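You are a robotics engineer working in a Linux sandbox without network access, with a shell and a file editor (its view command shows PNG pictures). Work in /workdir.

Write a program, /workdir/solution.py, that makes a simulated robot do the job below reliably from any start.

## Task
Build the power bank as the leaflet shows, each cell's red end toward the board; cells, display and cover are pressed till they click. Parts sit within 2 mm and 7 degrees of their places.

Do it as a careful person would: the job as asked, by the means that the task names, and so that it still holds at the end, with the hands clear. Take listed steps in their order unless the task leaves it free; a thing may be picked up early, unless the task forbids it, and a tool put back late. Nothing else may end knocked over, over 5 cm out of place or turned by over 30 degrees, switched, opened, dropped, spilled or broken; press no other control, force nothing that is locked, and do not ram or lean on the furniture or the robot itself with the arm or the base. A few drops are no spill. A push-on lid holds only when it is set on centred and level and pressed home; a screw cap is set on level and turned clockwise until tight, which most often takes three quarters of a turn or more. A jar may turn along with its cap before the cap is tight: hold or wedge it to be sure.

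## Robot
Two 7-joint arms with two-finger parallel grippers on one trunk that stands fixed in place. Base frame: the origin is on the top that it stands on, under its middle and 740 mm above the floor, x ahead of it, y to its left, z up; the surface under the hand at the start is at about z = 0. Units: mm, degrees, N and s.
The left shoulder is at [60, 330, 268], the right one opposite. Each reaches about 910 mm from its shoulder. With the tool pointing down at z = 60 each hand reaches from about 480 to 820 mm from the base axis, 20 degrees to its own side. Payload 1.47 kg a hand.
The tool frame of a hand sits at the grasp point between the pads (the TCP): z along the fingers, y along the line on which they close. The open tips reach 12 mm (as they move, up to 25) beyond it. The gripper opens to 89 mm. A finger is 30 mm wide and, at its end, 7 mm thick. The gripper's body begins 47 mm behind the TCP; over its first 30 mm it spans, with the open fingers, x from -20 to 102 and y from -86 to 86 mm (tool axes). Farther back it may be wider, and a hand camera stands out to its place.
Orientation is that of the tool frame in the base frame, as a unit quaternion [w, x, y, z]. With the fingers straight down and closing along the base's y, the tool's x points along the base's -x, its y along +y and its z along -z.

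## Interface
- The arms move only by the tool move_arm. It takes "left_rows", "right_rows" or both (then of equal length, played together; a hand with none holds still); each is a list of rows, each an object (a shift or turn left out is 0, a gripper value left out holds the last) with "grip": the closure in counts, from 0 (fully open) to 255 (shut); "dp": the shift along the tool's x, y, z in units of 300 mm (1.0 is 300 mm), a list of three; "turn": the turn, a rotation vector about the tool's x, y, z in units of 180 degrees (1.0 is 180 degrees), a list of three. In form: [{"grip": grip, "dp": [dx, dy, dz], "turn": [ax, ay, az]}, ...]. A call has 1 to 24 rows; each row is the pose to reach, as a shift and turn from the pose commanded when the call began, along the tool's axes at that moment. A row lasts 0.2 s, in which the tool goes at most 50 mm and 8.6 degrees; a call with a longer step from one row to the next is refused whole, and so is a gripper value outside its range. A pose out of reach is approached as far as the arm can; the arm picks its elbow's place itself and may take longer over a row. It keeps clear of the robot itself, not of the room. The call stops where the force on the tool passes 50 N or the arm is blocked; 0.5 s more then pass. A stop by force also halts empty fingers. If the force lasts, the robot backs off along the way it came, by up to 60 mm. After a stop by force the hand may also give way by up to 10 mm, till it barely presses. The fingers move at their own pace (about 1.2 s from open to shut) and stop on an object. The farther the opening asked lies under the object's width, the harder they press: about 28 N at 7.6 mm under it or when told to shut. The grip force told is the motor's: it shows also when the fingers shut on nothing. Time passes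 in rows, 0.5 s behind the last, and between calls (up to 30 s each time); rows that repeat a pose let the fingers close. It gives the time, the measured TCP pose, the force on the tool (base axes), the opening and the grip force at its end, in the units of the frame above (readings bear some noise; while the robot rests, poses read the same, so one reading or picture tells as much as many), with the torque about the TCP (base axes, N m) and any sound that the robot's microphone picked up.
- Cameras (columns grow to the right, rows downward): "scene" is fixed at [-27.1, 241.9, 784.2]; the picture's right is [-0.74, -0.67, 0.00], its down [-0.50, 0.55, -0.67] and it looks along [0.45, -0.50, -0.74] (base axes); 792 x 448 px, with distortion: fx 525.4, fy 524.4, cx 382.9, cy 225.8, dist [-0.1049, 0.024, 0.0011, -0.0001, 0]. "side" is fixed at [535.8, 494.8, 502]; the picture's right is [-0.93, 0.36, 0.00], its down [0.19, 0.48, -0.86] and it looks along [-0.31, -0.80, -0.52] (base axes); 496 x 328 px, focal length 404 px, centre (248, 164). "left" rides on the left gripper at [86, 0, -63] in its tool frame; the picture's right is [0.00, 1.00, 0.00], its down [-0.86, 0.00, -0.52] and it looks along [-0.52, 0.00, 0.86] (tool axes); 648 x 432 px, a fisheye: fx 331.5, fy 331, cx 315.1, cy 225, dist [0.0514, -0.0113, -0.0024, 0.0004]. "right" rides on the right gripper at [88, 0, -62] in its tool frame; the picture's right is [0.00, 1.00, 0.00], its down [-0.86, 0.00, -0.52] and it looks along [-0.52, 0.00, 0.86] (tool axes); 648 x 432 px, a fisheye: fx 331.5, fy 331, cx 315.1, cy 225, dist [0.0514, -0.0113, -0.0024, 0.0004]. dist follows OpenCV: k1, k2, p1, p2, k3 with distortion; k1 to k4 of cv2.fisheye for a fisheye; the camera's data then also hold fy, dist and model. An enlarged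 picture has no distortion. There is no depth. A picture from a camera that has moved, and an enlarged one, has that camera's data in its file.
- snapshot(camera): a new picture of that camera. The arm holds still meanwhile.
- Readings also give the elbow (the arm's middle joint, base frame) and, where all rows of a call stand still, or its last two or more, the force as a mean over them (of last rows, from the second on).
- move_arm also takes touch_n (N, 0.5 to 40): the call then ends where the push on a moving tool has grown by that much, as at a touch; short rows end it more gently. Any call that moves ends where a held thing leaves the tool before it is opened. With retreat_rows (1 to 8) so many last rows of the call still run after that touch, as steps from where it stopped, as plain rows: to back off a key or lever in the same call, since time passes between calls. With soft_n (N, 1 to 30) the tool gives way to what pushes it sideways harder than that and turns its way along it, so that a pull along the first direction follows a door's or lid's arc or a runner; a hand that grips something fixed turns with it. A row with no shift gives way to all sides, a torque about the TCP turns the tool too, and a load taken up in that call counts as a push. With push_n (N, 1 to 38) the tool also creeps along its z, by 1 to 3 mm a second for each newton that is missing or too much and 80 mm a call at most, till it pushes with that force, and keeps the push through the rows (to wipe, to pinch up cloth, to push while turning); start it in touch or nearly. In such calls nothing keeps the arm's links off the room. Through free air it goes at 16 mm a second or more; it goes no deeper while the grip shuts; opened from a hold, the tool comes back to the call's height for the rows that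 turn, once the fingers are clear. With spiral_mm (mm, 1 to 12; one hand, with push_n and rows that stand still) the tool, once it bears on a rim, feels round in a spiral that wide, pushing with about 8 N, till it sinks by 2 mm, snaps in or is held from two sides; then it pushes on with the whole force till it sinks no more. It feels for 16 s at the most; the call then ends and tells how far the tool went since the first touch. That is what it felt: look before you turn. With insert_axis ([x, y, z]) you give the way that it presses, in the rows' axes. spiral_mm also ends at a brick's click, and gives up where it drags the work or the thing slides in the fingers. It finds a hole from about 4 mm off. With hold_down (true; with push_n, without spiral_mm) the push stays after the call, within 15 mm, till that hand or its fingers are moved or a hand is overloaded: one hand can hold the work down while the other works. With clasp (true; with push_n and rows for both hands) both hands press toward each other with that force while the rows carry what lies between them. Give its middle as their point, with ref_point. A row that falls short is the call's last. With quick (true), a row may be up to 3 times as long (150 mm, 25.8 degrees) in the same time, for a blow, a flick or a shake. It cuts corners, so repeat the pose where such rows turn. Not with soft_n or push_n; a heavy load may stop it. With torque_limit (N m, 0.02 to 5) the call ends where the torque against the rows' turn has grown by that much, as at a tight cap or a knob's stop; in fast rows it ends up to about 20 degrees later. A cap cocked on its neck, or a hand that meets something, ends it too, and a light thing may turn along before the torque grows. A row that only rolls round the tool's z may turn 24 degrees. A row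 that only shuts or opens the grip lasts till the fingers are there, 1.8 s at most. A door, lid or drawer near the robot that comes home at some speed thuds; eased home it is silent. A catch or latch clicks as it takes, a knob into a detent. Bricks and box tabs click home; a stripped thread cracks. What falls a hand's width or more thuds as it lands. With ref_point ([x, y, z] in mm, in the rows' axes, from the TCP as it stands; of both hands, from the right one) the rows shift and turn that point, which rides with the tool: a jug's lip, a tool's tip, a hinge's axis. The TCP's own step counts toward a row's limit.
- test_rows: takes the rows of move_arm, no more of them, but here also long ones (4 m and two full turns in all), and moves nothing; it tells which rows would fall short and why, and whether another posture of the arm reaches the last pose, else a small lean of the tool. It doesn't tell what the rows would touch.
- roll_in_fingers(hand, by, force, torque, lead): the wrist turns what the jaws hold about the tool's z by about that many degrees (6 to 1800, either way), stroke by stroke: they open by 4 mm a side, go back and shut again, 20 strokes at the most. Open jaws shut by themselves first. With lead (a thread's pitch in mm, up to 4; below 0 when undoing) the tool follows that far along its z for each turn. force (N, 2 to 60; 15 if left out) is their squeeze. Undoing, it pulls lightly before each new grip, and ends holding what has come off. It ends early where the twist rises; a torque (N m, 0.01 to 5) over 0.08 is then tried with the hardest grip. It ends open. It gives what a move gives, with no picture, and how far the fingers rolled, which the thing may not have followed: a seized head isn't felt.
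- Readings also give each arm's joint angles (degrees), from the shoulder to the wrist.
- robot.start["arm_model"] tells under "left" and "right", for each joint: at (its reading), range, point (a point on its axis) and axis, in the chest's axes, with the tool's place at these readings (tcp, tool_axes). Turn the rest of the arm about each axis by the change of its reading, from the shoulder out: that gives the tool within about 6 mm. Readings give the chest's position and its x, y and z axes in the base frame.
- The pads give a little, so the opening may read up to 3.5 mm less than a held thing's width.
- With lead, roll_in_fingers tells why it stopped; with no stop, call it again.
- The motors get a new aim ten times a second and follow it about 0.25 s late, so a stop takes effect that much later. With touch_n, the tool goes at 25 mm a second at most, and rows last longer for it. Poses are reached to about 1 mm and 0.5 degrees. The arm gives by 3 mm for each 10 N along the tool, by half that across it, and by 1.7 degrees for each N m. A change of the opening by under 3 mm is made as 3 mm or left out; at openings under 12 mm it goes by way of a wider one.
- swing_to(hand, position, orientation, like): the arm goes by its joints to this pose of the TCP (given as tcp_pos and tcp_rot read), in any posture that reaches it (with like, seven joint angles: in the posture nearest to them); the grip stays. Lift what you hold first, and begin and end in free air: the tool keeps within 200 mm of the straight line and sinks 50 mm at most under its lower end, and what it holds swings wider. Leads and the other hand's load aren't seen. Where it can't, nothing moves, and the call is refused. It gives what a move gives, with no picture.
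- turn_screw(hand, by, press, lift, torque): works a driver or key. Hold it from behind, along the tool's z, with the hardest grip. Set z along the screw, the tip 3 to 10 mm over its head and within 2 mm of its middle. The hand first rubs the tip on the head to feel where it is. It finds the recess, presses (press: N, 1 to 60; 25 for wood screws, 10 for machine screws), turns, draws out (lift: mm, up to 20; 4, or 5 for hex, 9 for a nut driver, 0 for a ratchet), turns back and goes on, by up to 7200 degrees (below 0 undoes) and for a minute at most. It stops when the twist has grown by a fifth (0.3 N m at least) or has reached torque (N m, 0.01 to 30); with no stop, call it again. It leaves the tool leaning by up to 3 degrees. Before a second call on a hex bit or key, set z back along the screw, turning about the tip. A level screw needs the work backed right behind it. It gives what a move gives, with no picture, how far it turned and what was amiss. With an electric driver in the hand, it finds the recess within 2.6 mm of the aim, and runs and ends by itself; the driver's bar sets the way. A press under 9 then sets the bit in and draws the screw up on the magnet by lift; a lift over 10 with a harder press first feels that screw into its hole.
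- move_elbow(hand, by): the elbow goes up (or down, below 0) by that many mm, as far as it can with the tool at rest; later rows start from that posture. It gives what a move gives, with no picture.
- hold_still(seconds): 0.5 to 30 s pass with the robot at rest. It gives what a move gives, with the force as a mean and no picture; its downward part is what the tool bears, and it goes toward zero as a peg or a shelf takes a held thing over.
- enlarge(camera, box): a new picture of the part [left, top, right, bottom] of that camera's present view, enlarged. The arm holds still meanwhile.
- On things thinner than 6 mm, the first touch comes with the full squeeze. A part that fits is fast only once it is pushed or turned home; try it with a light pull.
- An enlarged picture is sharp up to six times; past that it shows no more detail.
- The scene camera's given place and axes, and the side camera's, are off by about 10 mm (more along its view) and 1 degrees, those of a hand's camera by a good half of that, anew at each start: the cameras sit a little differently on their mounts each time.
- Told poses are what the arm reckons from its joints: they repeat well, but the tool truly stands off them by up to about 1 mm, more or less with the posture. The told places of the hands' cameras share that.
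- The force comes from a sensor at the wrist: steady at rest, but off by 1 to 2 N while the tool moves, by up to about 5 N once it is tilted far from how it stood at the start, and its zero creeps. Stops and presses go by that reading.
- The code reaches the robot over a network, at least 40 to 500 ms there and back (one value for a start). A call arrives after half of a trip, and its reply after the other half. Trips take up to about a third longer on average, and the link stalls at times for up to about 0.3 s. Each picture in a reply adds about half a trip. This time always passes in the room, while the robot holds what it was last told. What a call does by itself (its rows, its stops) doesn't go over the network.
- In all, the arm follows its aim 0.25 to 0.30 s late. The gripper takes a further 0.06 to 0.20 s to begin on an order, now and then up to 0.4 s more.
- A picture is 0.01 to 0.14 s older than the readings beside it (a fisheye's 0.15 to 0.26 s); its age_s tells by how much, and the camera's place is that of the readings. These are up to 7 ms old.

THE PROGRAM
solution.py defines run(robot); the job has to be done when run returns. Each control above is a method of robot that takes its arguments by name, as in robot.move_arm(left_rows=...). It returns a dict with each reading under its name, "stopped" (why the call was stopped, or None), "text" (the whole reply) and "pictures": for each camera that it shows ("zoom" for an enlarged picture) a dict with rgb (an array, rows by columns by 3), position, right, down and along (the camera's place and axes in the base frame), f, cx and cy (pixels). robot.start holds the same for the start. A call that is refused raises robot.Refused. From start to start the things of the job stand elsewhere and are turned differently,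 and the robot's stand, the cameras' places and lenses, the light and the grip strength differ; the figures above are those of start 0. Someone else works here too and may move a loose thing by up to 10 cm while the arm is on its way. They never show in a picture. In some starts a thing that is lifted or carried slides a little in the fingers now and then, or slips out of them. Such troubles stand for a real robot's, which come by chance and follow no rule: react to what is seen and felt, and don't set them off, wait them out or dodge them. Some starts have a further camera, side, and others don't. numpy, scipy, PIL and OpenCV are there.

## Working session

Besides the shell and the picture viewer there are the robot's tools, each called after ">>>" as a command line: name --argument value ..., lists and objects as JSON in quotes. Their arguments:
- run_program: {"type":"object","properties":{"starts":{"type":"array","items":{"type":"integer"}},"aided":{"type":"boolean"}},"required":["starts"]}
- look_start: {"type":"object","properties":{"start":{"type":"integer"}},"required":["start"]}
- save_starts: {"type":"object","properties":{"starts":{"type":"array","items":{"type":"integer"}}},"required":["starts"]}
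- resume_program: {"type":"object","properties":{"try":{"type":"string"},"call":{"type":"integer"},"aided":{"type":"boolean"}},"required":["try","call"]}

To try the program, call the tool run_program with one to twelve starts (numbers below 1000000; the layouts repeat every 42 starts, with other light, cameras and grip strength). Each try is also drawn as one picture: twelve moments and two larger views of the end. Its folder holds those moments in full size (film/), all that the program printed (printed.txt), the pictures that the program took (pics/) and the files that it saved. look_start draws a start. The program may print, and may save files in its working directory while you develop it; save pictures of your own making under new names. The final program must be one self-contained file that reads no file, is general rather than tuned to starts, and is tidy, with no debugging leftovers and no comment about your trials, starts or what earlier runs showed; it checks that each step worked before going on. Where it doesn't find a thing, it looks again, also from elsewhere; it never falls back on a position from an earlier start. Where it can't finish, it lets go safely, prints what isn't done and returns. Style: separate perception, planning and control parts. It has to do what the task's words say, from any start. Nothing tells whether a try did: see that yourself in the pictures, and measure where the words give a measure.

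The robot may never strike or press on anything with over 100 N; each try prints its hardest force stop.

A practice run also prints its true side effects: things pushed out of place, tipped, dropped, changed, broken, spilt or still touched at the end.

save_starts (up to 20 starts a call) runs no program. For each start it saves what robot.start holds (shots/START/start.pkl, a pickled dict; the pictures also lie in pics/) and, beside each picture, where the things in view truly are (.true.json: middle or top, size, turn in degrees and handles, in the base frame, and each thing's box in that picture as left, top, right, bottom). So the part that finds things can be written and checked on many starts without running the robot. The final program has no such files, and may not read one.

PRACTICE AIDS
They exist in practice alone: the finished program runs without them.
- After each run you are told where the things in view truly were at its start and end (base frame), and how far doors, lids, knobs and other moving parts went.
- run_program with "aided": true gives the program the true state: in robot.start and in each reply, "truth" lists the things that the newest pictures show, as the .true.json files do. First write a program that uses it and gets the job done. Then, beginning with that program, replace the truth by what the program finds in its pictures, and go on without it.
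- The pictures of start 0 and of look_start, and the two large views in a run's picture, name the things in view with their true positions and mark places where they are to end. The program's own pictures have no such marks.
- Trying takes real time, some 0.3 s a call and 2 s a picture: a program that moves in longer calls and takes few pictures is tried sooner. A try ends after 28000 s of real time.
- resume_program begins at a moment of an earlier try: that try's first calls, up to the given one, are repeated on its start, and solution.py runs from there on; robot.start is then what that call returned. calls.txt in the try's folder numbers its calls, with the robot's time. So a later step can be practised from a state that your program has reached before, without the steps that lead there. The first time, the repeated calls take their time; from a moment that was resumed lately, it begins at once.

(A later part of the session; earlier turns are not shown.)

```bash
cd /workdir && cat src/h_grips.py src/i_hand.py
```

```text
@dataclass(eq=False)
class Grip:
    """A tool pose that takes a part, and where the part then is in the tool frame."""
    hold: Hold
    tool: np.ndarray
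    place: np.ndarray
    opening: float
    cost: float

    def back(self, length):
        return nudged(self.tool, (0, 0, -length, 0, 0, 0))

    @property
    def hover(self):
        return self.back(55)


def skewed_extent(shape, hold, skew):
    """How much farther a part reaches toward each finger when the hand is skewed against it."""
    half, length = hold.width / 2, shape.high[1 if hold.turn else 0]
    c, s = np.cos(np.radians(skew)), abs(np.sin(np.radians(skew)))
    return round(min(half * c + length * s, (half + 15 * s) / c) - half)


def all_grips(thing, tool_now, limit):
    """The grips of a thing up to a cost, the plainest first; of equals, the one that the tool turns less for."""
    grips, shape = [], thing.shape
    for hold in shape.holds:
        back, across = pose((0, 0, -tip_reach(hold.width))), rot('z', hold.turn)
        askew = [(rot('x', roll) @ rot('z', skew), abs(roll) * (1 if roll in shape.rolls else 5) + 2 * abs(skew),
                  skewed_extent(shape, hold, skew)) for roll in hold.rolls for skew in hold.skews]
        for pitch, flip in itertools.product(np.arange(-hold.pitch, hold.pitch + 1, 10), (0, 180)):
            lean = rot('y', pitch)
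            rotation = across @ lean @ rot('z', flip) @ DOWN
            # A leaning finger holds with its lower corner, which therefore comes near the middle.
            corner = 15 * np.sign(pitch) * (max(0.0, 1 - abs(pitch) / 40) * np.eye(3)[0] - lean[:, 0])
            sink = min(0.07 * abs(pitch), 2.4) * (shape.low[2] < 0)
            for (rank, level), offset in itertools.product(enumerate(hold.levels), hold.offsets):
                tool = pose(across @ (corner + (offset, 0, level - sink)), rotation) @ back
                cost = hold.cost + 0.4 * abs(offset - hold.offsets[0]) + 0.6 * abs(pitch) + 5 * rank
                # The shutting fingers turn a skewed part about this point, till it is square to them.
                pivot, place = np.array((0 if hold.turn else offset, 0, 0)), inverse(tool)
                grips += [Grip(hold, thing.pose @ pose(pivot - turn @ pivot, turn) @ tool, place,
                               hold.width + 2 * (play + wider), cost + more + tight)
                          for turn, more, wider in askew for play, tight in ((5.5, 0), (2.7, 7))
                          if cost + more + tight <= limit]
    return sorted(grips, key=lambda grip: grip.cost - grip.tool[:3, 0] @ tool_now[:3, 0])


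def clear_grips(planner, grips, others):
    """Those of the grips for which the hand has room, each with the swivels that reach it."""
    for first in range(0, len(grips), 120):
        batch, found = grips[first:first + 120], []
        for opening in {grip.opening for grip in batch}:
            group, load = [grip for grip in batch if grip.opening == opening], Load(opening)
            margins = planner.hand_margins(np.array([grip.tool for grip in group]), load, others)[0]
            group = list(itertools.compress(group, margins.min(axis=1) >= 0))
            if group:
                found += zip(group, planner.reachable(np.array([grip.tool for grip in group]), load))
        yield from sorted((entry for entry in found if entry[1].any()), key=lambda entry: batch.index(entry[0]))


def release_width(width):
    return width + 4.5


def seat_releases(planner, load, seat, things):
    """Tool poses from which the held part can be let go onto its seat, the gentlest first."""
    shape, found = load.shape, []
    falls = np.arange(0, shape.drop + 0.1, 0.5)
    for roll in shape.rolls:
        tools = np.array([seat @ pose((0, 0, shape.proud + fall), rot('x', roll)) @ inverse(load.place)
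                          for fall in falls])
        clear = planner.hand_margins(tools, Load(release_width(load.width)), things)[0].min(axis=1) >= 0
        if clear.any():
            found.append((falls[clear][0] + 0.5 * abs(roll), tools[clear][0]))
    return [tool for _, tool in sorted(found, key=lambda entry: entry[0])]


def free_places(planner, thing, others, ground):
    """Poses at which a thing could lie well in reach and well apart from the others; on even ground first."""
    shape, spots = thing.shape, np.mgrid[160:460:20, -330:30:20].reshape(2, -1).T
    radii = np.linalg.norm(spots - planner.arm.shoulder[:2], axis=1)
    footprint = patch('', (shape.low[0] - 4, shape.high[0] + 4), (shape.low[1] - 12, shape.high[1] + 12), 0, (13, 5))[1]
    found = []
    for (x, y), turn in itertools.product(spots[(radii > 280) & (radii < 440)], (0, 30, -30, 60, -60, 90, -90, 180)):
        place = flat_pose(x, y, 1.5 - shape.low[2], yaw_of(thing.pose) + turn)
        points = apply(place, footprint)
        if all(other.gap(points).min() > 12 for other in others) and planner.room.gap(points).min() > 70:
            evenness = ground.evenness(points[thing.gap(points) > 10])
            found.append((distance(place, thing.pose) + 0.3 * abs(turn) - 3000 * min(evenness, 0.97), place))
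    return [place for _, place in sorted(found, key=lambda entry: entry[0])]


def set_down_poses(load, places, clearance):
    """The tool poses that bring the held part to one of the places and leave the hand so high over the bench."""
    tools, spheres = np.reshape(places, (-1, 4, 4)) @ inverse(load.place), hand_spheres(load.width)
    return tools[np.min(tools[:, 2, :3] @ spheres[:, :3].T + tools[:, 2, 3:] - spheres[:, 3], axis=1) > clearance]


def lies_on(part, case):
    """Whether some of a part is over the case."""
    points = apply(inverse(case.pose), np.r_[part.outline(), [part.middle]])
    return bool(np.any(np.all(np.abs(points[:, :2]) < np.array(case.shape.high[:2]) - 2, axis=1)))


def pick_moves(thing, grip, others, hovering):
    empty, held = Load(grip.opening), Load(grip.hold.width, thing.shape, grip.place)
    above = grip.back(APPROACH[0]) if hovering else grip.hover
    return [Move(above, empty, (thing, *others), free=not hovering), Move(grip.tool, empty, others),
            Move(raised(grip.tool, CARRY), held, others)]


def place_moves(load, release, others):
    return [Move(raised(release, 40), load, others, free=True), Move(release, load, others)]


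@dataclass
class Transfer:
    begin: Beginning
    grip: Grip
    release: np.ndarray


def plan_transfer(planner, here, thing, grips, others, releases, hovering):
    """A way to take a thing by one of the grips and bring it to one of releases(load).

    A hand that hovers already keeps its posture, and may use up some of the margins left for the unforeseen."""
    tried, slack = [], 5.0 * hovering
    for grip, swivels in clear_grips(planner, grips, others):
        if sum(angle_between(grip.tool, tool) < 1 for tool in tried) >= 2:
            continue
        load = Load(grip.hold.width, thing.shape, grip.place)
        goals = np.array(releases(load)[:24])
        goals = goals[planner.reachable(goals, load).any(axis=1)][:3] if len(goals) else goals
        if not len(goals):
            continue
        for begin in [here] if hovering else planner.beginnings(here, swivels):
            angles = planner.rehearse(begin.angles, begin.tool, pick_moves(thing, grip, others, hovering), slack)
            for goal in goals if angles is not None else ():
                lifted = raised(grip.tool, CARRY)
                if planner.rehearse(angles, lifted, place_moves(load, goal, others), slack) is not None:
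                    return Transfer(begin, grip, goal)
        tried.append(grip.tool)
        if len(tried) > 30:
            break
    return None


def press_poses(thing, tool_now, lean):
    """Tool poses that put the shut finger tips on the middle of a part; along it and least turned first.

    A leaning hand presses with the lower corner of its tips."""
    top = thing.pose @ pose((0, 0, thing.shape.high[2]))
    tools = [top @ pose(rotation=rot('z', turn) @ rot('y', tilt) @ DOWN) @ pose((15 * np.sign(tilt), 0, -tip_reach(0)))
             for turn in range(0, 360, 30) for tilt in {lean, -lean}]
    return sorted(tools, key=lambda tool: -tool[:3, 0] @ tool_now[:3, 0] - 9 * abs(tool[:3, 0] @ top[:3, 0]))


def workable(planner, place, lean):
    """Whether the hand can bring every part to a case at this pose and press it, leaning no more than so."""
    for shape, seat in STEPS:
        part = Thing(shape, place @ seat)
        grips = all_grips(part, planner.hub, 0.6 * lean + 1)
        if (next(clear_grips(planner, grips, ()), None) is None
                or not planner.reachable(np.array(press_poses(part, planner.hub, lean)), Load(0)).any()):
            return False
    return True


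def look_pose(mount, point, distance_mm, heading, pitch=0.0, roll=0.0):
    """The tool pose from which the camera (at 'mount' in the tool frame) has a point in its middle."""
    rotation = rot('z', heading) @ DOWN @ rot('y', pitch) @ rot('x', roll)
    return pose(point - rotation @ apply(mount, (0, 0, distance_mm)), rotation)


def looks_at(planner, mount, load, point, distance_mm):
    """The tool poses in reach from which the camera sees a point; the plainest first."""
    tools = np.array([look_pose(mount, point, distance_mm, 180 + planner.bearing(point) + turn, pitch, roll)
                      for pitch, roll in ((0, 0), (20, 0), (5, 20), (5, -20), (-15, 0), (35, 0))
                      for turn in (0, 35, -35, 70, -70, 105, -105, 140, -140)])
    return tools[planner.reachable(tools, load).any(axis=1)]


def most_varied(tools, count):
    """Some of the tool poses that differ most in their turn, in the order of their headings."""
    chosen = list(tools[:1])
    while len(chosen) < min(count, len(tools)):
        ways = np.array([np.r_[tool[:3, 0], 3 * tool[:3, 2]] for tool in (*chosen, *tools)])
        gaps = np.linalg.norm(ways[len(chosen):, None] - ways[:len(chosen)], axis=-1).min(axis=1)
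        chosen.append(tools[gaps.argmax()])
    return sorted(chosen, key=lambda tool: wrap(course_of(tool)[3] - course_of(tools[0])[3]))


def vantage(planner, bearing, radius, height, pitch):
    """A tool pose high over the bench, with the camera on the side away from the arm's base."""
    x, y, _ = planner.arm.shoulder + rot('z', bearing) @ (radius, 0, 0)
    return pose((x, y, height), rot('z', bearing + 180) @ DOWN @ rot('y', pitch))


# ======================================================================== control

class Trouble(Exception):
    """Something didn't go as planned; the step begins again with a fresh look, at the thing if one is named."""

    def __init__(self, message, thing=None, weight=1):
        super().__init__(message)
        self.thing, self.weight = thing, weight


class NoWay(Trouble):
    def __init__(self):
        super().__init__('there is no clear way')


class Hand:
    """One hand with its camera: its last readings, its moves and its pictures."""

    def __init__(self, robot, side):
        self.robot, self.side = robot, side
        self.camera, self.clicks, self.settled = Camera(), 0, True
        self._read(robot.start)
        self.lens = View(robot.snapshot(camera=side)['pictures'][side], self.camera)
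        self.mount = inverse(self.pose) @ self.lens.told

    def _read(self, reply):
        w, x, y, z = reply[self.side + '_tcp_rot']
        self.pose = pose(reply[self.side + '_tcp_pos'], Rotation.from_quat((x, y, z, w)).as_matrix())
        self.angles = np.array(reply[self.side + '_joint angles'], float)
        self.force = np.array(reply[self.side + '_wrist_force'], float)
        self.width, self.stopped = reply[self.side + '_width'], reply['stopped']
        self.clicks += any(word in str(reply.get('heard')) for word in ('snap', 'click'))

    def _call(self, control, **arguments):
        self.settled = False
        try:
            self._read(control(**arguments))
        except self.robot.Refused as refusal:
            raise Trouble(f'the robot refused a move: {refusal}') from None

    def _rows(self, rows, **options):
        self._call(self.robot.move_arm, **{self.side + '_rows': rows}, **options)

    def run(self, path, **options):
        """Go along tool poses that begin at the present one; tells whether nothing stopped the hand."""
        for first in range(1, len(path), 24):
            goals = path[first:first + 24]
            steps = [difference(self.pose, goal) for goal in goals]
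            self._rows([{'dp': (step[:3] / 300).tolist(), 'turn': (step[3:] / 180).tolist()} for step in steps],
                       **options)
            if self.stopped or distance(self.pose, goals[-1]) > 8 or angle_between(self.pose, goals[-1]) > 4:
                return False
        return True

    def set_width(self, width):
        self._rows([{'grip': int(np.clip(round(255 * (1 - width / OPEN)), 0, 255))}])

    def swing(self, tool, angles):
        x, y, z, w = Rotation.from_matrix(tool[:3, :3]).as_quat().tolist()
        self._call(self.robot.swing_to, hand=self.side, position=tool[:3, 3].tolist(),
                   orientation=[w, x, y, z], like=angles.tolist())

    def settle(self):
        if not self.settled:
            self._call(self.robot.hold_still, seconds=0.5)
            self.settled = True

    def _view(self, picture):
        view, half, tip = View(picture, self.camera), self.width / 2, tip_reach(self.width)
        for sign in (-1, 1):
            for inner, outer, low, high in ((1.2, 13, -40, tip + 1), (1.2, 36, -60, tip - 30)):
                ys = sorted((sign * (half + inner), sign * (half + outer)))
                view.blockers.append((self.pose, (-16.5, ys[0], low), (16.5, ys[1], high)))
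        view.blockers.append((self.pose, (-21, -60, -120), (21, 60, -44)))
        return view

    def snapshot(self):
        self.settle()
        return self._view(self.robot.snapshot(camera=self.side)['pictures'][self.side])

    def zoom(self, points, margin=6.0):
        """An enlarged picture round some points, which has 'margin' mm to spare; None if they're out of view."""
        self.settle()
        eye = nudged(self.pose @ self.mount, self.camera.error)
        pixels = self.lens.project(points, eye)
        spare = margin * self.lens.focal[0] / np.linalg.norm(np.mean(points, axis=0) - eye[:3, 3])
        low, high = np.maximum(pixels.min(axis=0) - spare, 0), np.minimum(pixels.max(axis=0) + spare, self.lens.size)
        if np.any(high - low < 8):
            return None
        size = np.minimum(max(108, *(high - low)), self.lens.size)
        corner = np.clip((low + high - size) / 2, 0, self.lens.size - size)
        box = np.r_[corner, corner + size].tolist()
        return self._view(self.robot.enlarge(camera=self.side, box=box)['pictures']['zoom'])


def park(hand, arm):
    """Raise the hand that isn't needed and swing it out to its own side."""
    begin = course_of(hand.pose)
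    away = begin[:2] - arm.shoulder[:2]
    bearing, goal = np.degrees(np.arctan2(away[1], away[0])), 25.0
    courses = [begin, np.r_[begin[:2] - 40 * unit(away), max(begin[2], 380), begin[3:]]]
    for share in (0.33, 0.67, 1):
        turn = share * (goal - bearing)
        radius = (1 - share) * (np.linalg.norm(away) - 40) + share * 330
        place = arm.shoulder + rot('z', bearing + turn) @ (radius, 0, 0)
        courses.append(np.r_[place[:2], 400, begin[3] + turn, 0, 0])
    return hand.run(path_through(courses))


class Pilot:
    """Moves the working hand along planned ways and knows what it holds."""
    PIECE = 10     # rows after which the arm's posture is checked
    SLACK = 5.0    # how much of the planner's margins may be used up on the way

    def __init__(self, hand, planner):
        self.hand, self.planner = hand, planner
        self.held = None

    @property
    def load(self):
        return self.held or Load(self.hand.width)

    @property
    def carried(self):
        return Thing(self.held.shape, self.hand.pose @ self.held.place)

    @property
    def here(self):
        return Beginning(self.hand.angles, self.hand.pose)

    def make(self, move):
        """Make a move piece by piece, and plan anew if the arm takes a posture from which the rest isn't clear."""
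        path = None
        for _ in range(40):
            if path is None or not self.is_clear(path, move.things):
                path = self.path_for(move)
            self.follow(path[:self.PIECE + 1])
            path = path[self.PIECE:]
            if len(path) < 2:
                return
        raise NoWay()

    def is_clear(self, path, things=()):
        return self.planner.first_clear(self.hand.angles, [path], self.load, things, self.SLACK) is not None

    def path_for(self, move):
        """A clear path for a move; a cornered elbow is swung free first."""
        hand, planner = self.hand, self.planner
        for _ in range(2):
            for slack in (0, self.SLACK):
                found = planner.path_for(hand.angles, hand.pose, move, slack)
                if found:
                    return found[0]
            way_out = move.free and planner.way_out(self.here, move, self.SLACK)
            if not way_out:
                break
            hand.swing(way_out.tool, way_out.angles)
            self.check_hold()
        raise NoWay()

    def follow(self, path):
        arrived = self.hand.run(path)
        self.check_hold()
        if not arrived:
            raise Trouble(self.hand.stopped or 'the arm fell short')

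    def slide(self, goal, stride):
        path = straight_path(self.hand.pose, goal, stride)
        if not self.is_clear(path):
            raise NoWay()
        self.follow(path)

    def begin(self, begin, things):
        """Take up a posture. The arm leaves out a small change of it, so that goes by way of another one."""
        hand = self.hand
        if begin.swing:
            self.make(Move(raised(begin.tool, 50), self.load, things, free=True))
            if np.abs(hand.angles - begin.angles).max() < 20:
                hand.swing(hand.pose, max(self.planner.hub_postures[:3], key=lambda to: abs(to[2] - hand.angles[2])))
            hand.swing(begin.tool, begin.angles)
            self.check_hold()

    def go_to_any(self, goals, things):
        """Go through free air to the first of these tool poses that can be reached; tells whether one could."""
        moves = [Move(goal, self.load, things, free=True) for goal in goals]
        for _ in range(3):
            found = self.planner.first_possible(self.here, moves)
            if found is None:
                break
            begin, index = found
            try:
                self.begin(begin, things)
                self.make(moves.pop(index))
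                return True
            except NoWay:
                continue
        return False

    def open_to(self, width, things):
        """Move the empty fingers; where they have no room for that, over the middle of the bench."""
        if abs(self.hand.width - width) > 1.5:
            if self.planner.hand_margins(self.hand.pose, Load(width), things)[0].min() < -1:
                self.make(Move(self.planner.hub, self.load, things, free=True))
            self.hand.set_width(width)

    def feel_to(self, goal, force, stride=2.0):
        """Go straight toward a pose until something is touched; tells how many mm are left."""
        self.hand.run(straight_path(self.hand.pose, goal, stride), touch_n=force)
        self.check_hold()
        return distance(self.hand.pose, goal) if self.hand.stopped else 0.0

    def back_off(self, length=45.0):
        """Draw the hand back as far as the arm has room: along the fingers if it is empty, else straight up."""
        tool = self.hand.pose
        path = straight_path(tool, raised(tool, length) if self.held else nudged(tool, (0, 0, -length, 0, 0, 0)), 8.0)
        while len(path) > 1 and not self.is_clear(path):
            path = path[:-1]
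        self.follow(path)

    def holds(self, width):
        return -3.5 < self.hand.width - width < 2.0

    def close_on(self, thing, grip):
        """From near the hover pose: go down round the thing and shut the fingers on it."""
        hand = self.hand
        if abs(hand.width - grip.opening) > 1.5:
            hand.set_width(grip.opening)
        self.follow(path_through(courses_through(hand.pose, *map(grip.back, APPROACH)), 12.0))
        if self.feel_to(grip.tool, 4.0, 2.5) > 2.5:
            raise Trouble(f'the fingers met something on the way to the {thing.shape.name}', thing)
        reached = hand.pose
        hand.set_width(grip.hold.width - 9)
        if not self.holds(grip.hold.width):
            shut = hand.width
            hand.set_width(grip.opening)
            raise Trouble(f'the fingers shut at {shut:.0f} mm, not on the {thing.shape.name}', thing)
        short = difference(reached, grip.tool)[:3] * (1, 0, 1)
        self.held = Load(grip.hold.width, thing.shape, shifted(grip.place, short))

    def check_hold(self):
        if self.held and not self.holds(self.held.width):
            lost, self.held = self.carried, None
            raise Trouble(f'the {lost.shape.name} slipped out of the fingers', lost)

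    def let_go(self):
        """Open the fingers a little and draw them back; gives the thing as it was left."""
        thing = self.carried
        self.hand.set_width(release_width(self.held.width))
        self.held = None
        self.back_off()
        return thing
```

```bash
cd /workdir && sed -n 150,200p runs/036_start9/log.txt | grep -v "^  fit" | cut -c1-200; echo ......; sed -n 360,476p runs/036_start9/log.txt | cut -c1-200
```

```text
  #95 move_arm 4 {}  [262.  -62.3  59.6] w 35.6 F [-0.2  0.  -0.2]    
  #96 hold_still 0 {}  [261.9 -61.8  59.6] w 35.6 F [-0.1 -0.1 -0.2]    
  #99 move_arm 2 {}  [261.7 -61.8  46.2] w 35.6 F [ 0.1 -0.2  0. ]    
  #100 hold_still 0 {}  [261.9 -61.7  46.4] w 35.6 F [ 0.1 -0.1  0.1]    
  #103 move_arm 2 {}  [262.6 -59.5  42.9] w 35.6 F [ 0.  -0.2  0.9]    
  #104 move_arm 4 {'touch_n': 4.0}  [261.9 -61.4  38.2] w 35.6 F [-0.2  0.   0.3]  stopped in row 4 (right hand): the force on the tool changed  
  #105 move_arm 1 {} grip 139 [261.9 -61.4  38.2] w 40.0 F [ 0.1 -0.1 -0.1]    
  #106 move_arm 6 {}  [261.5 -61.2  83.5] w 40.0 F [ 0.   0.1 -0.2]    
  #107 hold_still 0 {}  [261.3 -61.1  83.3] w 40.0 F [ 0.  -0.1  0. ]    
rests_on board [ 0.5 -0.1 -0.3  0.   0.  -0.1] True
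< place 0.8s 
rests_on board [ 0.5 -0.1 -0.3  0.   0.  -0.1] True
> press_home board(261.8 -66.1 9.7 | 0.0 -0.0 -90.3)
< press_home 0.0s 
> fetch display
> plan display(359.3 42.7 10.5 | 0.0 0.0 -84.0)
< plan 0.3s cost 0 open 35.0 swing False (359.3 42.7 38.4 | 180.0 -0.0 96.0)
  #110 move_arm 1 {} grip 155 [261.4 -61.2  83.3] w 35.2 F [ 0.  -0.3 -0.4]    
  #111 move_arm 5 {}  [360.2  43.   92.3] w 35.2 F [ 0.  -0.1 -0.2]    
  #112 hold_still 0 {}  [359.9  42.6  92.4] w 35.2 F [-0.2 -0.1 -0.3]    
> plan display(358.4 43.7 9.9 | 0.0 -0.0 -84.1)
< plan 0.1s cost 0 open 35.0 swing False (358.4 43.7 37.8 | 180.0 0.0 95.9)
  #114 move_arm 4 {}  [358.6  43.4  59.8] w 35.2 F [ 0.   0.2 -0.1]    
  #115 move_arm 9 {'touch_n': 4.0}  [357.7  43.8  37.6] w 35.2 F [0.  0.4 0. ]   [  9  27  43 126 -30  38 -24] 
  #116 move_arm 1 {} grip 212 [357.9  44.   38.8] w 24.0 F [ 0.1 -0.1  0. ]    
  #117 move_arm 3 {}  [358.   43.8  60.2] w 24.0 F [-0.3  0.  -0.2]    
< fetch 0.5s 
> place display
  #118 move_arm 10 {}  [ 304.7 -121.1   65.7] w 15.2 F [-0.3 -0.3 -0.2]  stopped in row 9 (right hand): the held thing left the tool; [ -9 -15  53 158  21  34 -66] 
!! display: the display slipped out of the fingers
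> review
  #119 move_arm 1 {} grip 0 [ 304.7 -120.5   65.8] w 88.8 F [0.  0.2 0. ]    
  #120 move_arm 3 {}  [ 307.6 -109.6  109.6] w 88.8 F [-0.3 -0.2 -0.2]    
> sweep
  #121 hold_still 0 {}  [ 307.4 -109.7  109.2] w 88.8 F [-0.3 -0.1 -0.2]    
  snapshot p38 (307.4 -109.7 109.2 | 180.0 0.3 75.6)
......
  fit p55 fit_lying display span 4 q 0.69 n 84 (613.8 -450.7 4.6 | -23.3 28.0 45.2) d [  0.   -0.7   0.  -19.7  -0.2  -0.2]
  fit p55 fit_lying display span 4 q 0.27 n 112 (611.4 -450.3 10.1 | -27.0 44.6 36.7) d [-1.6 -0.9  0.  -0.3 -0.2  0.3]
  fit p55 fit_lying display span 4 q 0.76 n 76 (612.6 -446.4 10.6 | -53.8 25.2 42.5) d [  0.   -0.   -0.  -13.   -0.2  -3.9]
  fit p55 fit_lying display span 4 q 0.69 n 84 (616.3 -449.0 7.7 | -35.5 15.1 52.9) d [ -0.3  -3.    0.  -16.4   3.    2.6]
< sweep 1.6s leaflet 0.78 (537.1 -90.5 0.0 | 0.0 0.0 -90.5)
> review
  #142 move_arm 6 {}  [335.1 -50.3 149.4] w 88.8 F [-0.2  0.  -0.2]    
  #143 swing_to 0 {}  [334.8 -50.4  99.3] w 88.8 F [-0.4 -0.2 -0.2]   [ 30  -3  16 144   1  39  -1] [ 31.  -3.  15. 143.   1.  39.  -1.]
  #144 move_arm 10 {}  [ 405.5 -341.8  100.4] w 88.8 F [-0.2 -0.1  0. ]   [  5 -11  -7 152  -2  39  -8] 
  #145 move_arm 10 {}  [ 560.9 -406.8   98.5] w 88.8 F [-0.3  0.2 -0.3]   [  5  10 -12 135 -60  21  90] 
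  #146 move_arm 1 {}  [ 578.4 -406.6   99.1] w 88.8 F [-0.2  0.3 -0.4]    
  #147 hold_still 0 {}  [ 578.3 -406.3   99.1] w 88.8 F [-0.3  0.3 -0.3]    
  fit p56 refit display span 3 q 0.00 n 76 (613.6 -445.4 10.6 | 0.0 0.0 42.5) d [1.4 0.  0.  0.  0.  0. ]
  fit p56 refit display span 3 q 0.00 n 112 (612.6 -446.4 10.6 | -53.8 25.2 42.5) d [0. 0. 0. 0. 0. 0.]
  fit p56 refit display span 12 q 0.00 n 76 (624.6 -440.7 10.6 | 0.0 0.0 45.9) d [12.7 -4.   0.   0.   0.   3.3]
  fit p56 refit display span 12 q 0.00 n 112 (613.9 -443.5 7.4 | -53.8 25.2 42.5) d [4. 2. 0. 0. 0. 0.]
> sweep
  snapshot p57 (578.3 -406.3 99.1 | 179.9 -34.9 -46.4)
< sweep 0.3s leaflet 0.78 (537.1 -90.5 0.0 | 0.0 0.0 -90.5)
< review 1.2s 
!! display: a find does not bear a closer look
> review
  #151 move_arm 10 {}  [ 475.6 -400.3   98.5] w 88.8 F [-0.2  0.1 -0.4]   [  1  -4 -12 153  -1  13  18] 
  #152 move_arm 4 {}  [ 532.1 -398.8   98.1] w 88.8 F [-0.5 -0.2 -0.7]    
> sweep
  #153 hold_still 0 {}  [ 531.8 -398.8   97.8] w 88.8 F [-0.3  0.2 -0.2]    
  snapshot p59 (531.8 -398.8 97.8 | -179.7 -34.7 -8.6)
< sweep 0.3s leaflet 0.78 (537.1 -90.5 0.0 | 0.0 0.0 -90.5)
< review 0.9s 
  #156 move_arm 10 {}  [ 358.7 -279.6  299.4] w 88.8 F [ 0.  -0.2 -0.5]   [ -4 -68  18 164  10  49 -15] 
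  #157 move_arm 10 {}  [ 318.4 -143.8  299.3] w 88.8 F [-0.1 -0.1 -0.3]   [  2 -36  26 134  15  80 -17] 
  #158 move_arm 2 {}  [300.4 -88.9 300.5] w 88.8 F [-0.3  0.1 -0.2]    
> sweep
  #159 hold_still 0 {}  [300.4 -89.4 300.5] w 88.8 F [-0.2  0.2 -0.2]    
  snapshot p61 (300.4 -89.4 300.5 | -179.8 -0.1 44.7)
  fit p62 examine display span 8 q 0.35 n 127 (621.4 -455.8 -1.4 | 0.0 -0.0 47.5) d [ -7.5  -2.1  -2.9  -0.   -0.  -22.5]
  fit p62 examine display span 8 q 0.37 n 127 (618.0 -450.3 2.4 | 0.7 -3.1 47.2) d [ -3.5   3.    0.9   0.   -3.2 -22.8]
  fit p62 examine display span 12 q 0.33 n 120 (625.7 -459.0 -0.1 | -0.0 -0.0 47.4) d [ -9.1  -7.2  -1.6  -0.   -0.  -22.6]
  fit p62 examine display span 12 q 0.46 n 127 (626.6 -459.0 -1.1 | -1.1 -13.6 48.5) d [ -8.8  -8.1  -2.6  -3.6 -13.3 -21.6]
  fit p62 fit_lying display span 4 q 0.33 n 99 (621.1 -451.6 6.2 | 19.6 2.0 40.2) d [ -1.2  -2.6   0.4   1.8  12.2 -12.7]
  fit p62 fit_lying display span 4 q 0.36 n 99 (624.9 -458.4 3.7 | -0.8 13.7 47.6) d [-1.  -3.5  0.9  0.4  9.4 -0.3]
  fit p62 fit_lying display span 4 q 0.46 n 127 (621.1 -449.9 6.4 | -24.1 -12.5 63.1) d [-0.1  0.7 -0.7 -1.7 -4.2 13.6]
  fit p62 fit_lying display span 4 q 0.47 n 127 (622.1 -451.6 4.9 | 0.8 -15.2 47.4) d [-1.   0.2  0.   1.4 16.5 -1.3]
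  fit p62 examine display span 8 q 0.27 n 112 (621.5 -453.8 -2.8 | 0.0 0.0 48.4) d [ -5.7  -1.5  -4.3   0.    0.  -21.6]
  fit p62 examine display span 8 q 0.26 n 112 (620.4 -452.1 -1.9 | 1.8 -1.0 47.6) d [ -4.4   0.1  -3.4   1.6  -1.4 -22.3]
  fit p62 examine display span 12 q 0.35 n 112 (625.5 -467.2 -13.4 | -0.0 0.0 50.4) d [-16.8  -9.8 -14.9   0.    0.  -19.6]
  fit p62 examine display span 12 q 0.56 n 84 (615.3 -451.5 1.7 | -1.9 9.0 47.6) d [ -5.6   5.1   0.2  -0.1   9.3 -22.2]
  fit p62 fit_lying display span 4 q 0.67 n 84 (609.3 -444.0 5.8 | 14.9 10.1 44.2) d [-0.   2.1 -0.8 -0.7  0.2 -3.5]
  fit p62 fit_lying display span 4 q 0.69 n 84 (610.7 -449.4 4.4 | -23.7 27.6 45.2) d [ -0.6   2.1   0.  -20.8   0.9  -1.4]
  fit p62 fit_lying display span 4 q 0.70 n 84 (615.2 -449.5 7.4 | -8.1 13.3 48.8) d [-0.5 -3.  -0.4 11.5  3.9  2.2]
  fit p62 fit_lying display span 4 q 0.28 n 112 (622.2 -447.4 5.5 | -21.2 -35.1 66.9) d [  5.6  -4.3   1.5 -11.8 -28.9  12. ]
  fit p62 fit_lying display span 4 q 0.56 n 84 (609.9 -442.5 9.9 | 13.7 10.3 44.9) d [  0.5  -3.2   3.1 -19.3   0.5   0.6]
  fit p62 fit_lying display span 4 q 0.69 n 84 (607.0 -444.5 7.3 | -10.6 27.5 47.0) d [ -0.5   0.7   0.  -26.1  -0.1  -2.1]
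  fit p62 fit_lying display span 4 q 0.55 n 84 (613.8 -448.7 4.7 | -12.0 10.0 49.4) d [ 0.3 -1.7  1.3 -9.7 -0.8  5.1]
  fit p62 fit_lying display span 4 q 0.29 n 112 (616.8 -443.1 6.6 | 1.1 -25.5 46.5) d [  4.6  -3.7   1.4 -11.6 -17.1   9.1]
  fit p62 examine display span 8 q 0.26 n 112 (621.6 -452.9 -0.7 | 0.0 -0.0 48.4) d [ -4.8  -1.4  -2.2   0.   -0.  -21.6]
  fit p62 examine display span 8 q 0.00 n 84 (619.9 -451.7 1.1 | 1.7 3.8 47.7) d [ -4.2   0.7  -0.4   2.4   3.4 -22.3]
  fit p62 examine display span 12 q 0.26 n 112 (626.0 -456.7 -0.5 | 0.0 -0.0 48.4) d [ -6.8  -6.8  -2.    0.   -0.  -21.6]
  fit p62 examine display span 12 q 0.26 n 112 (624.8 -455.6 -1.0 | 2.3 -1.1 47.5) d [ -6.1  -5.2  -2.5   2.   -1.5 -22.5]
  fit p62 fit_lying display span 4 q 0.00 n 84 (616.2 -445.0 5.5 | 17.9 2.1 42.0) d [-0.  -0.7  0.   0.  -0.  -6.7]
  fit p62 fit_lying display span 4 q 0.69 n 84 (615.4 -453.6 4.6 | -21.9 28.2 45.0) d [ -4.4  -0.6   0.  -20.6  10.6  -1.1]
  fit p62 fit_lying display span 4 q 0.62 n 84 (616.2 -451.2 5.2 | 2.8 11.6 46.1) d [-4.6 -0.9 -0.8 21.  11.8 -0.7]
  fit p62 fit_lying display span 4 q 0.20 n 216 (621.1 -448.1 3.5 | -4.0 -9.4 50.5) d [ 0.1 -1.3  0.3 -3.5  8.5  2.4]
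  fit p62 fit_lying display span 4 q 0.69 n 84 (614.2 -452.5 4.7 | -23.4 27.9 44.9) d [  0.   -0.7   0.  -19.4  -0.2  -0.1]
  fit p62 fit_lying display span 4 q 0.27 n 112 (612.4 -452.5 10.4 | -27.4 44.5 36.2) d [-1.6 -1.7  0.  -0.3 -0.2  0.3]
  fit p62 fit_lying display span 4 q 0.78 n 76 (612.1 -447.7 9.9 | -55.5 25.0 42.2) d [  0.1   1.3   0.  -14.3  -0.3  -4. ]
  fit p62 fit_lying display span 4 q 0.69 n 84 (616.1 -450.4 7.5 | -37.3 15.5 52.7) d [ -0.3  -2.2   0.  -17.9   3.2   2.8]
< sweep 1.6s leaflet 0.78 (537.1 -90.5 0.0 | 0.0 0.0 -90.5)
> review
< review 0.1s 
> plan display(612.1 -447.7 9.9 | -55.5 25.0 42.2)
< plan 0.0s None
> shift display(612.1 -447.7 9.9 | -55.5 25.0 42.2)
> plan display(612.1 -447.7 9.9 | -55.5 25.0 42.2)
< plan 0.0s None
< shift 0.0s 
!! display: there is no way to turn the display over
> review
< review 0.1s 
> plan display(612.1 -447.7 9.9 | -55.5 25.0 42.2)
< plan 0.0s None
> shift display(612.1 -447.7 9.9 | -55.5 25.0 42.2)
> plan display(612.1 -447.7 9.9 | -55.5 25.0 42.2)
< plan 0.0s None
< shift 0.0s 
!! display: there is no way to turn the display over
> review
< review 0.1s 
> plan display(612.1 -447.7 9.9 | -55.5 25.0 42.2)
< plan 0.0s None
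> shift display(612.1 -447.7 9.9 | -55.5 25.0 42.2)
> plan display(612.1 -447.7 9.9 | -55.5 25.0 42.2)
< plan 0.0s None
< shift 0.0s 
!! display: there is no way to turn the display over
> review
< review 0.1s 
> plan display(612.1 -447.7 9.9 | -55.5 25.0 42.2)
< plan 0.0s None
> shift display(612.1 -447.7 9.9 | -55.5 25.0 42.2)
> plan display(612.1 -447.7 9.9 | -55.5 25.0 42.2)
< plan 0.0s None
< shift 0.0s 
!! display: there is no way to turn the display over
> review
< review 0.1s 
> plan display(612.1 -447.7 9.9 | -55.5 25.0 42.2)
< plan 0.0s None
> shift display(612.1 -447.7 9.9 | -55.5 25.0 42.2)
> plan display(612.1 -447.7 9.9 | -55.5 25.0 42.2)
< plan 0.0s None
< shift 0.0s 
!! display: there is no way to turn the display over
  #162 move_arm 4 {}  [335.3 -49.8 199.7] w 88.8 F [ 0.3  0.3 -0.1]    
!! Not built in: display, cell, cell, cell, cell, cover
```

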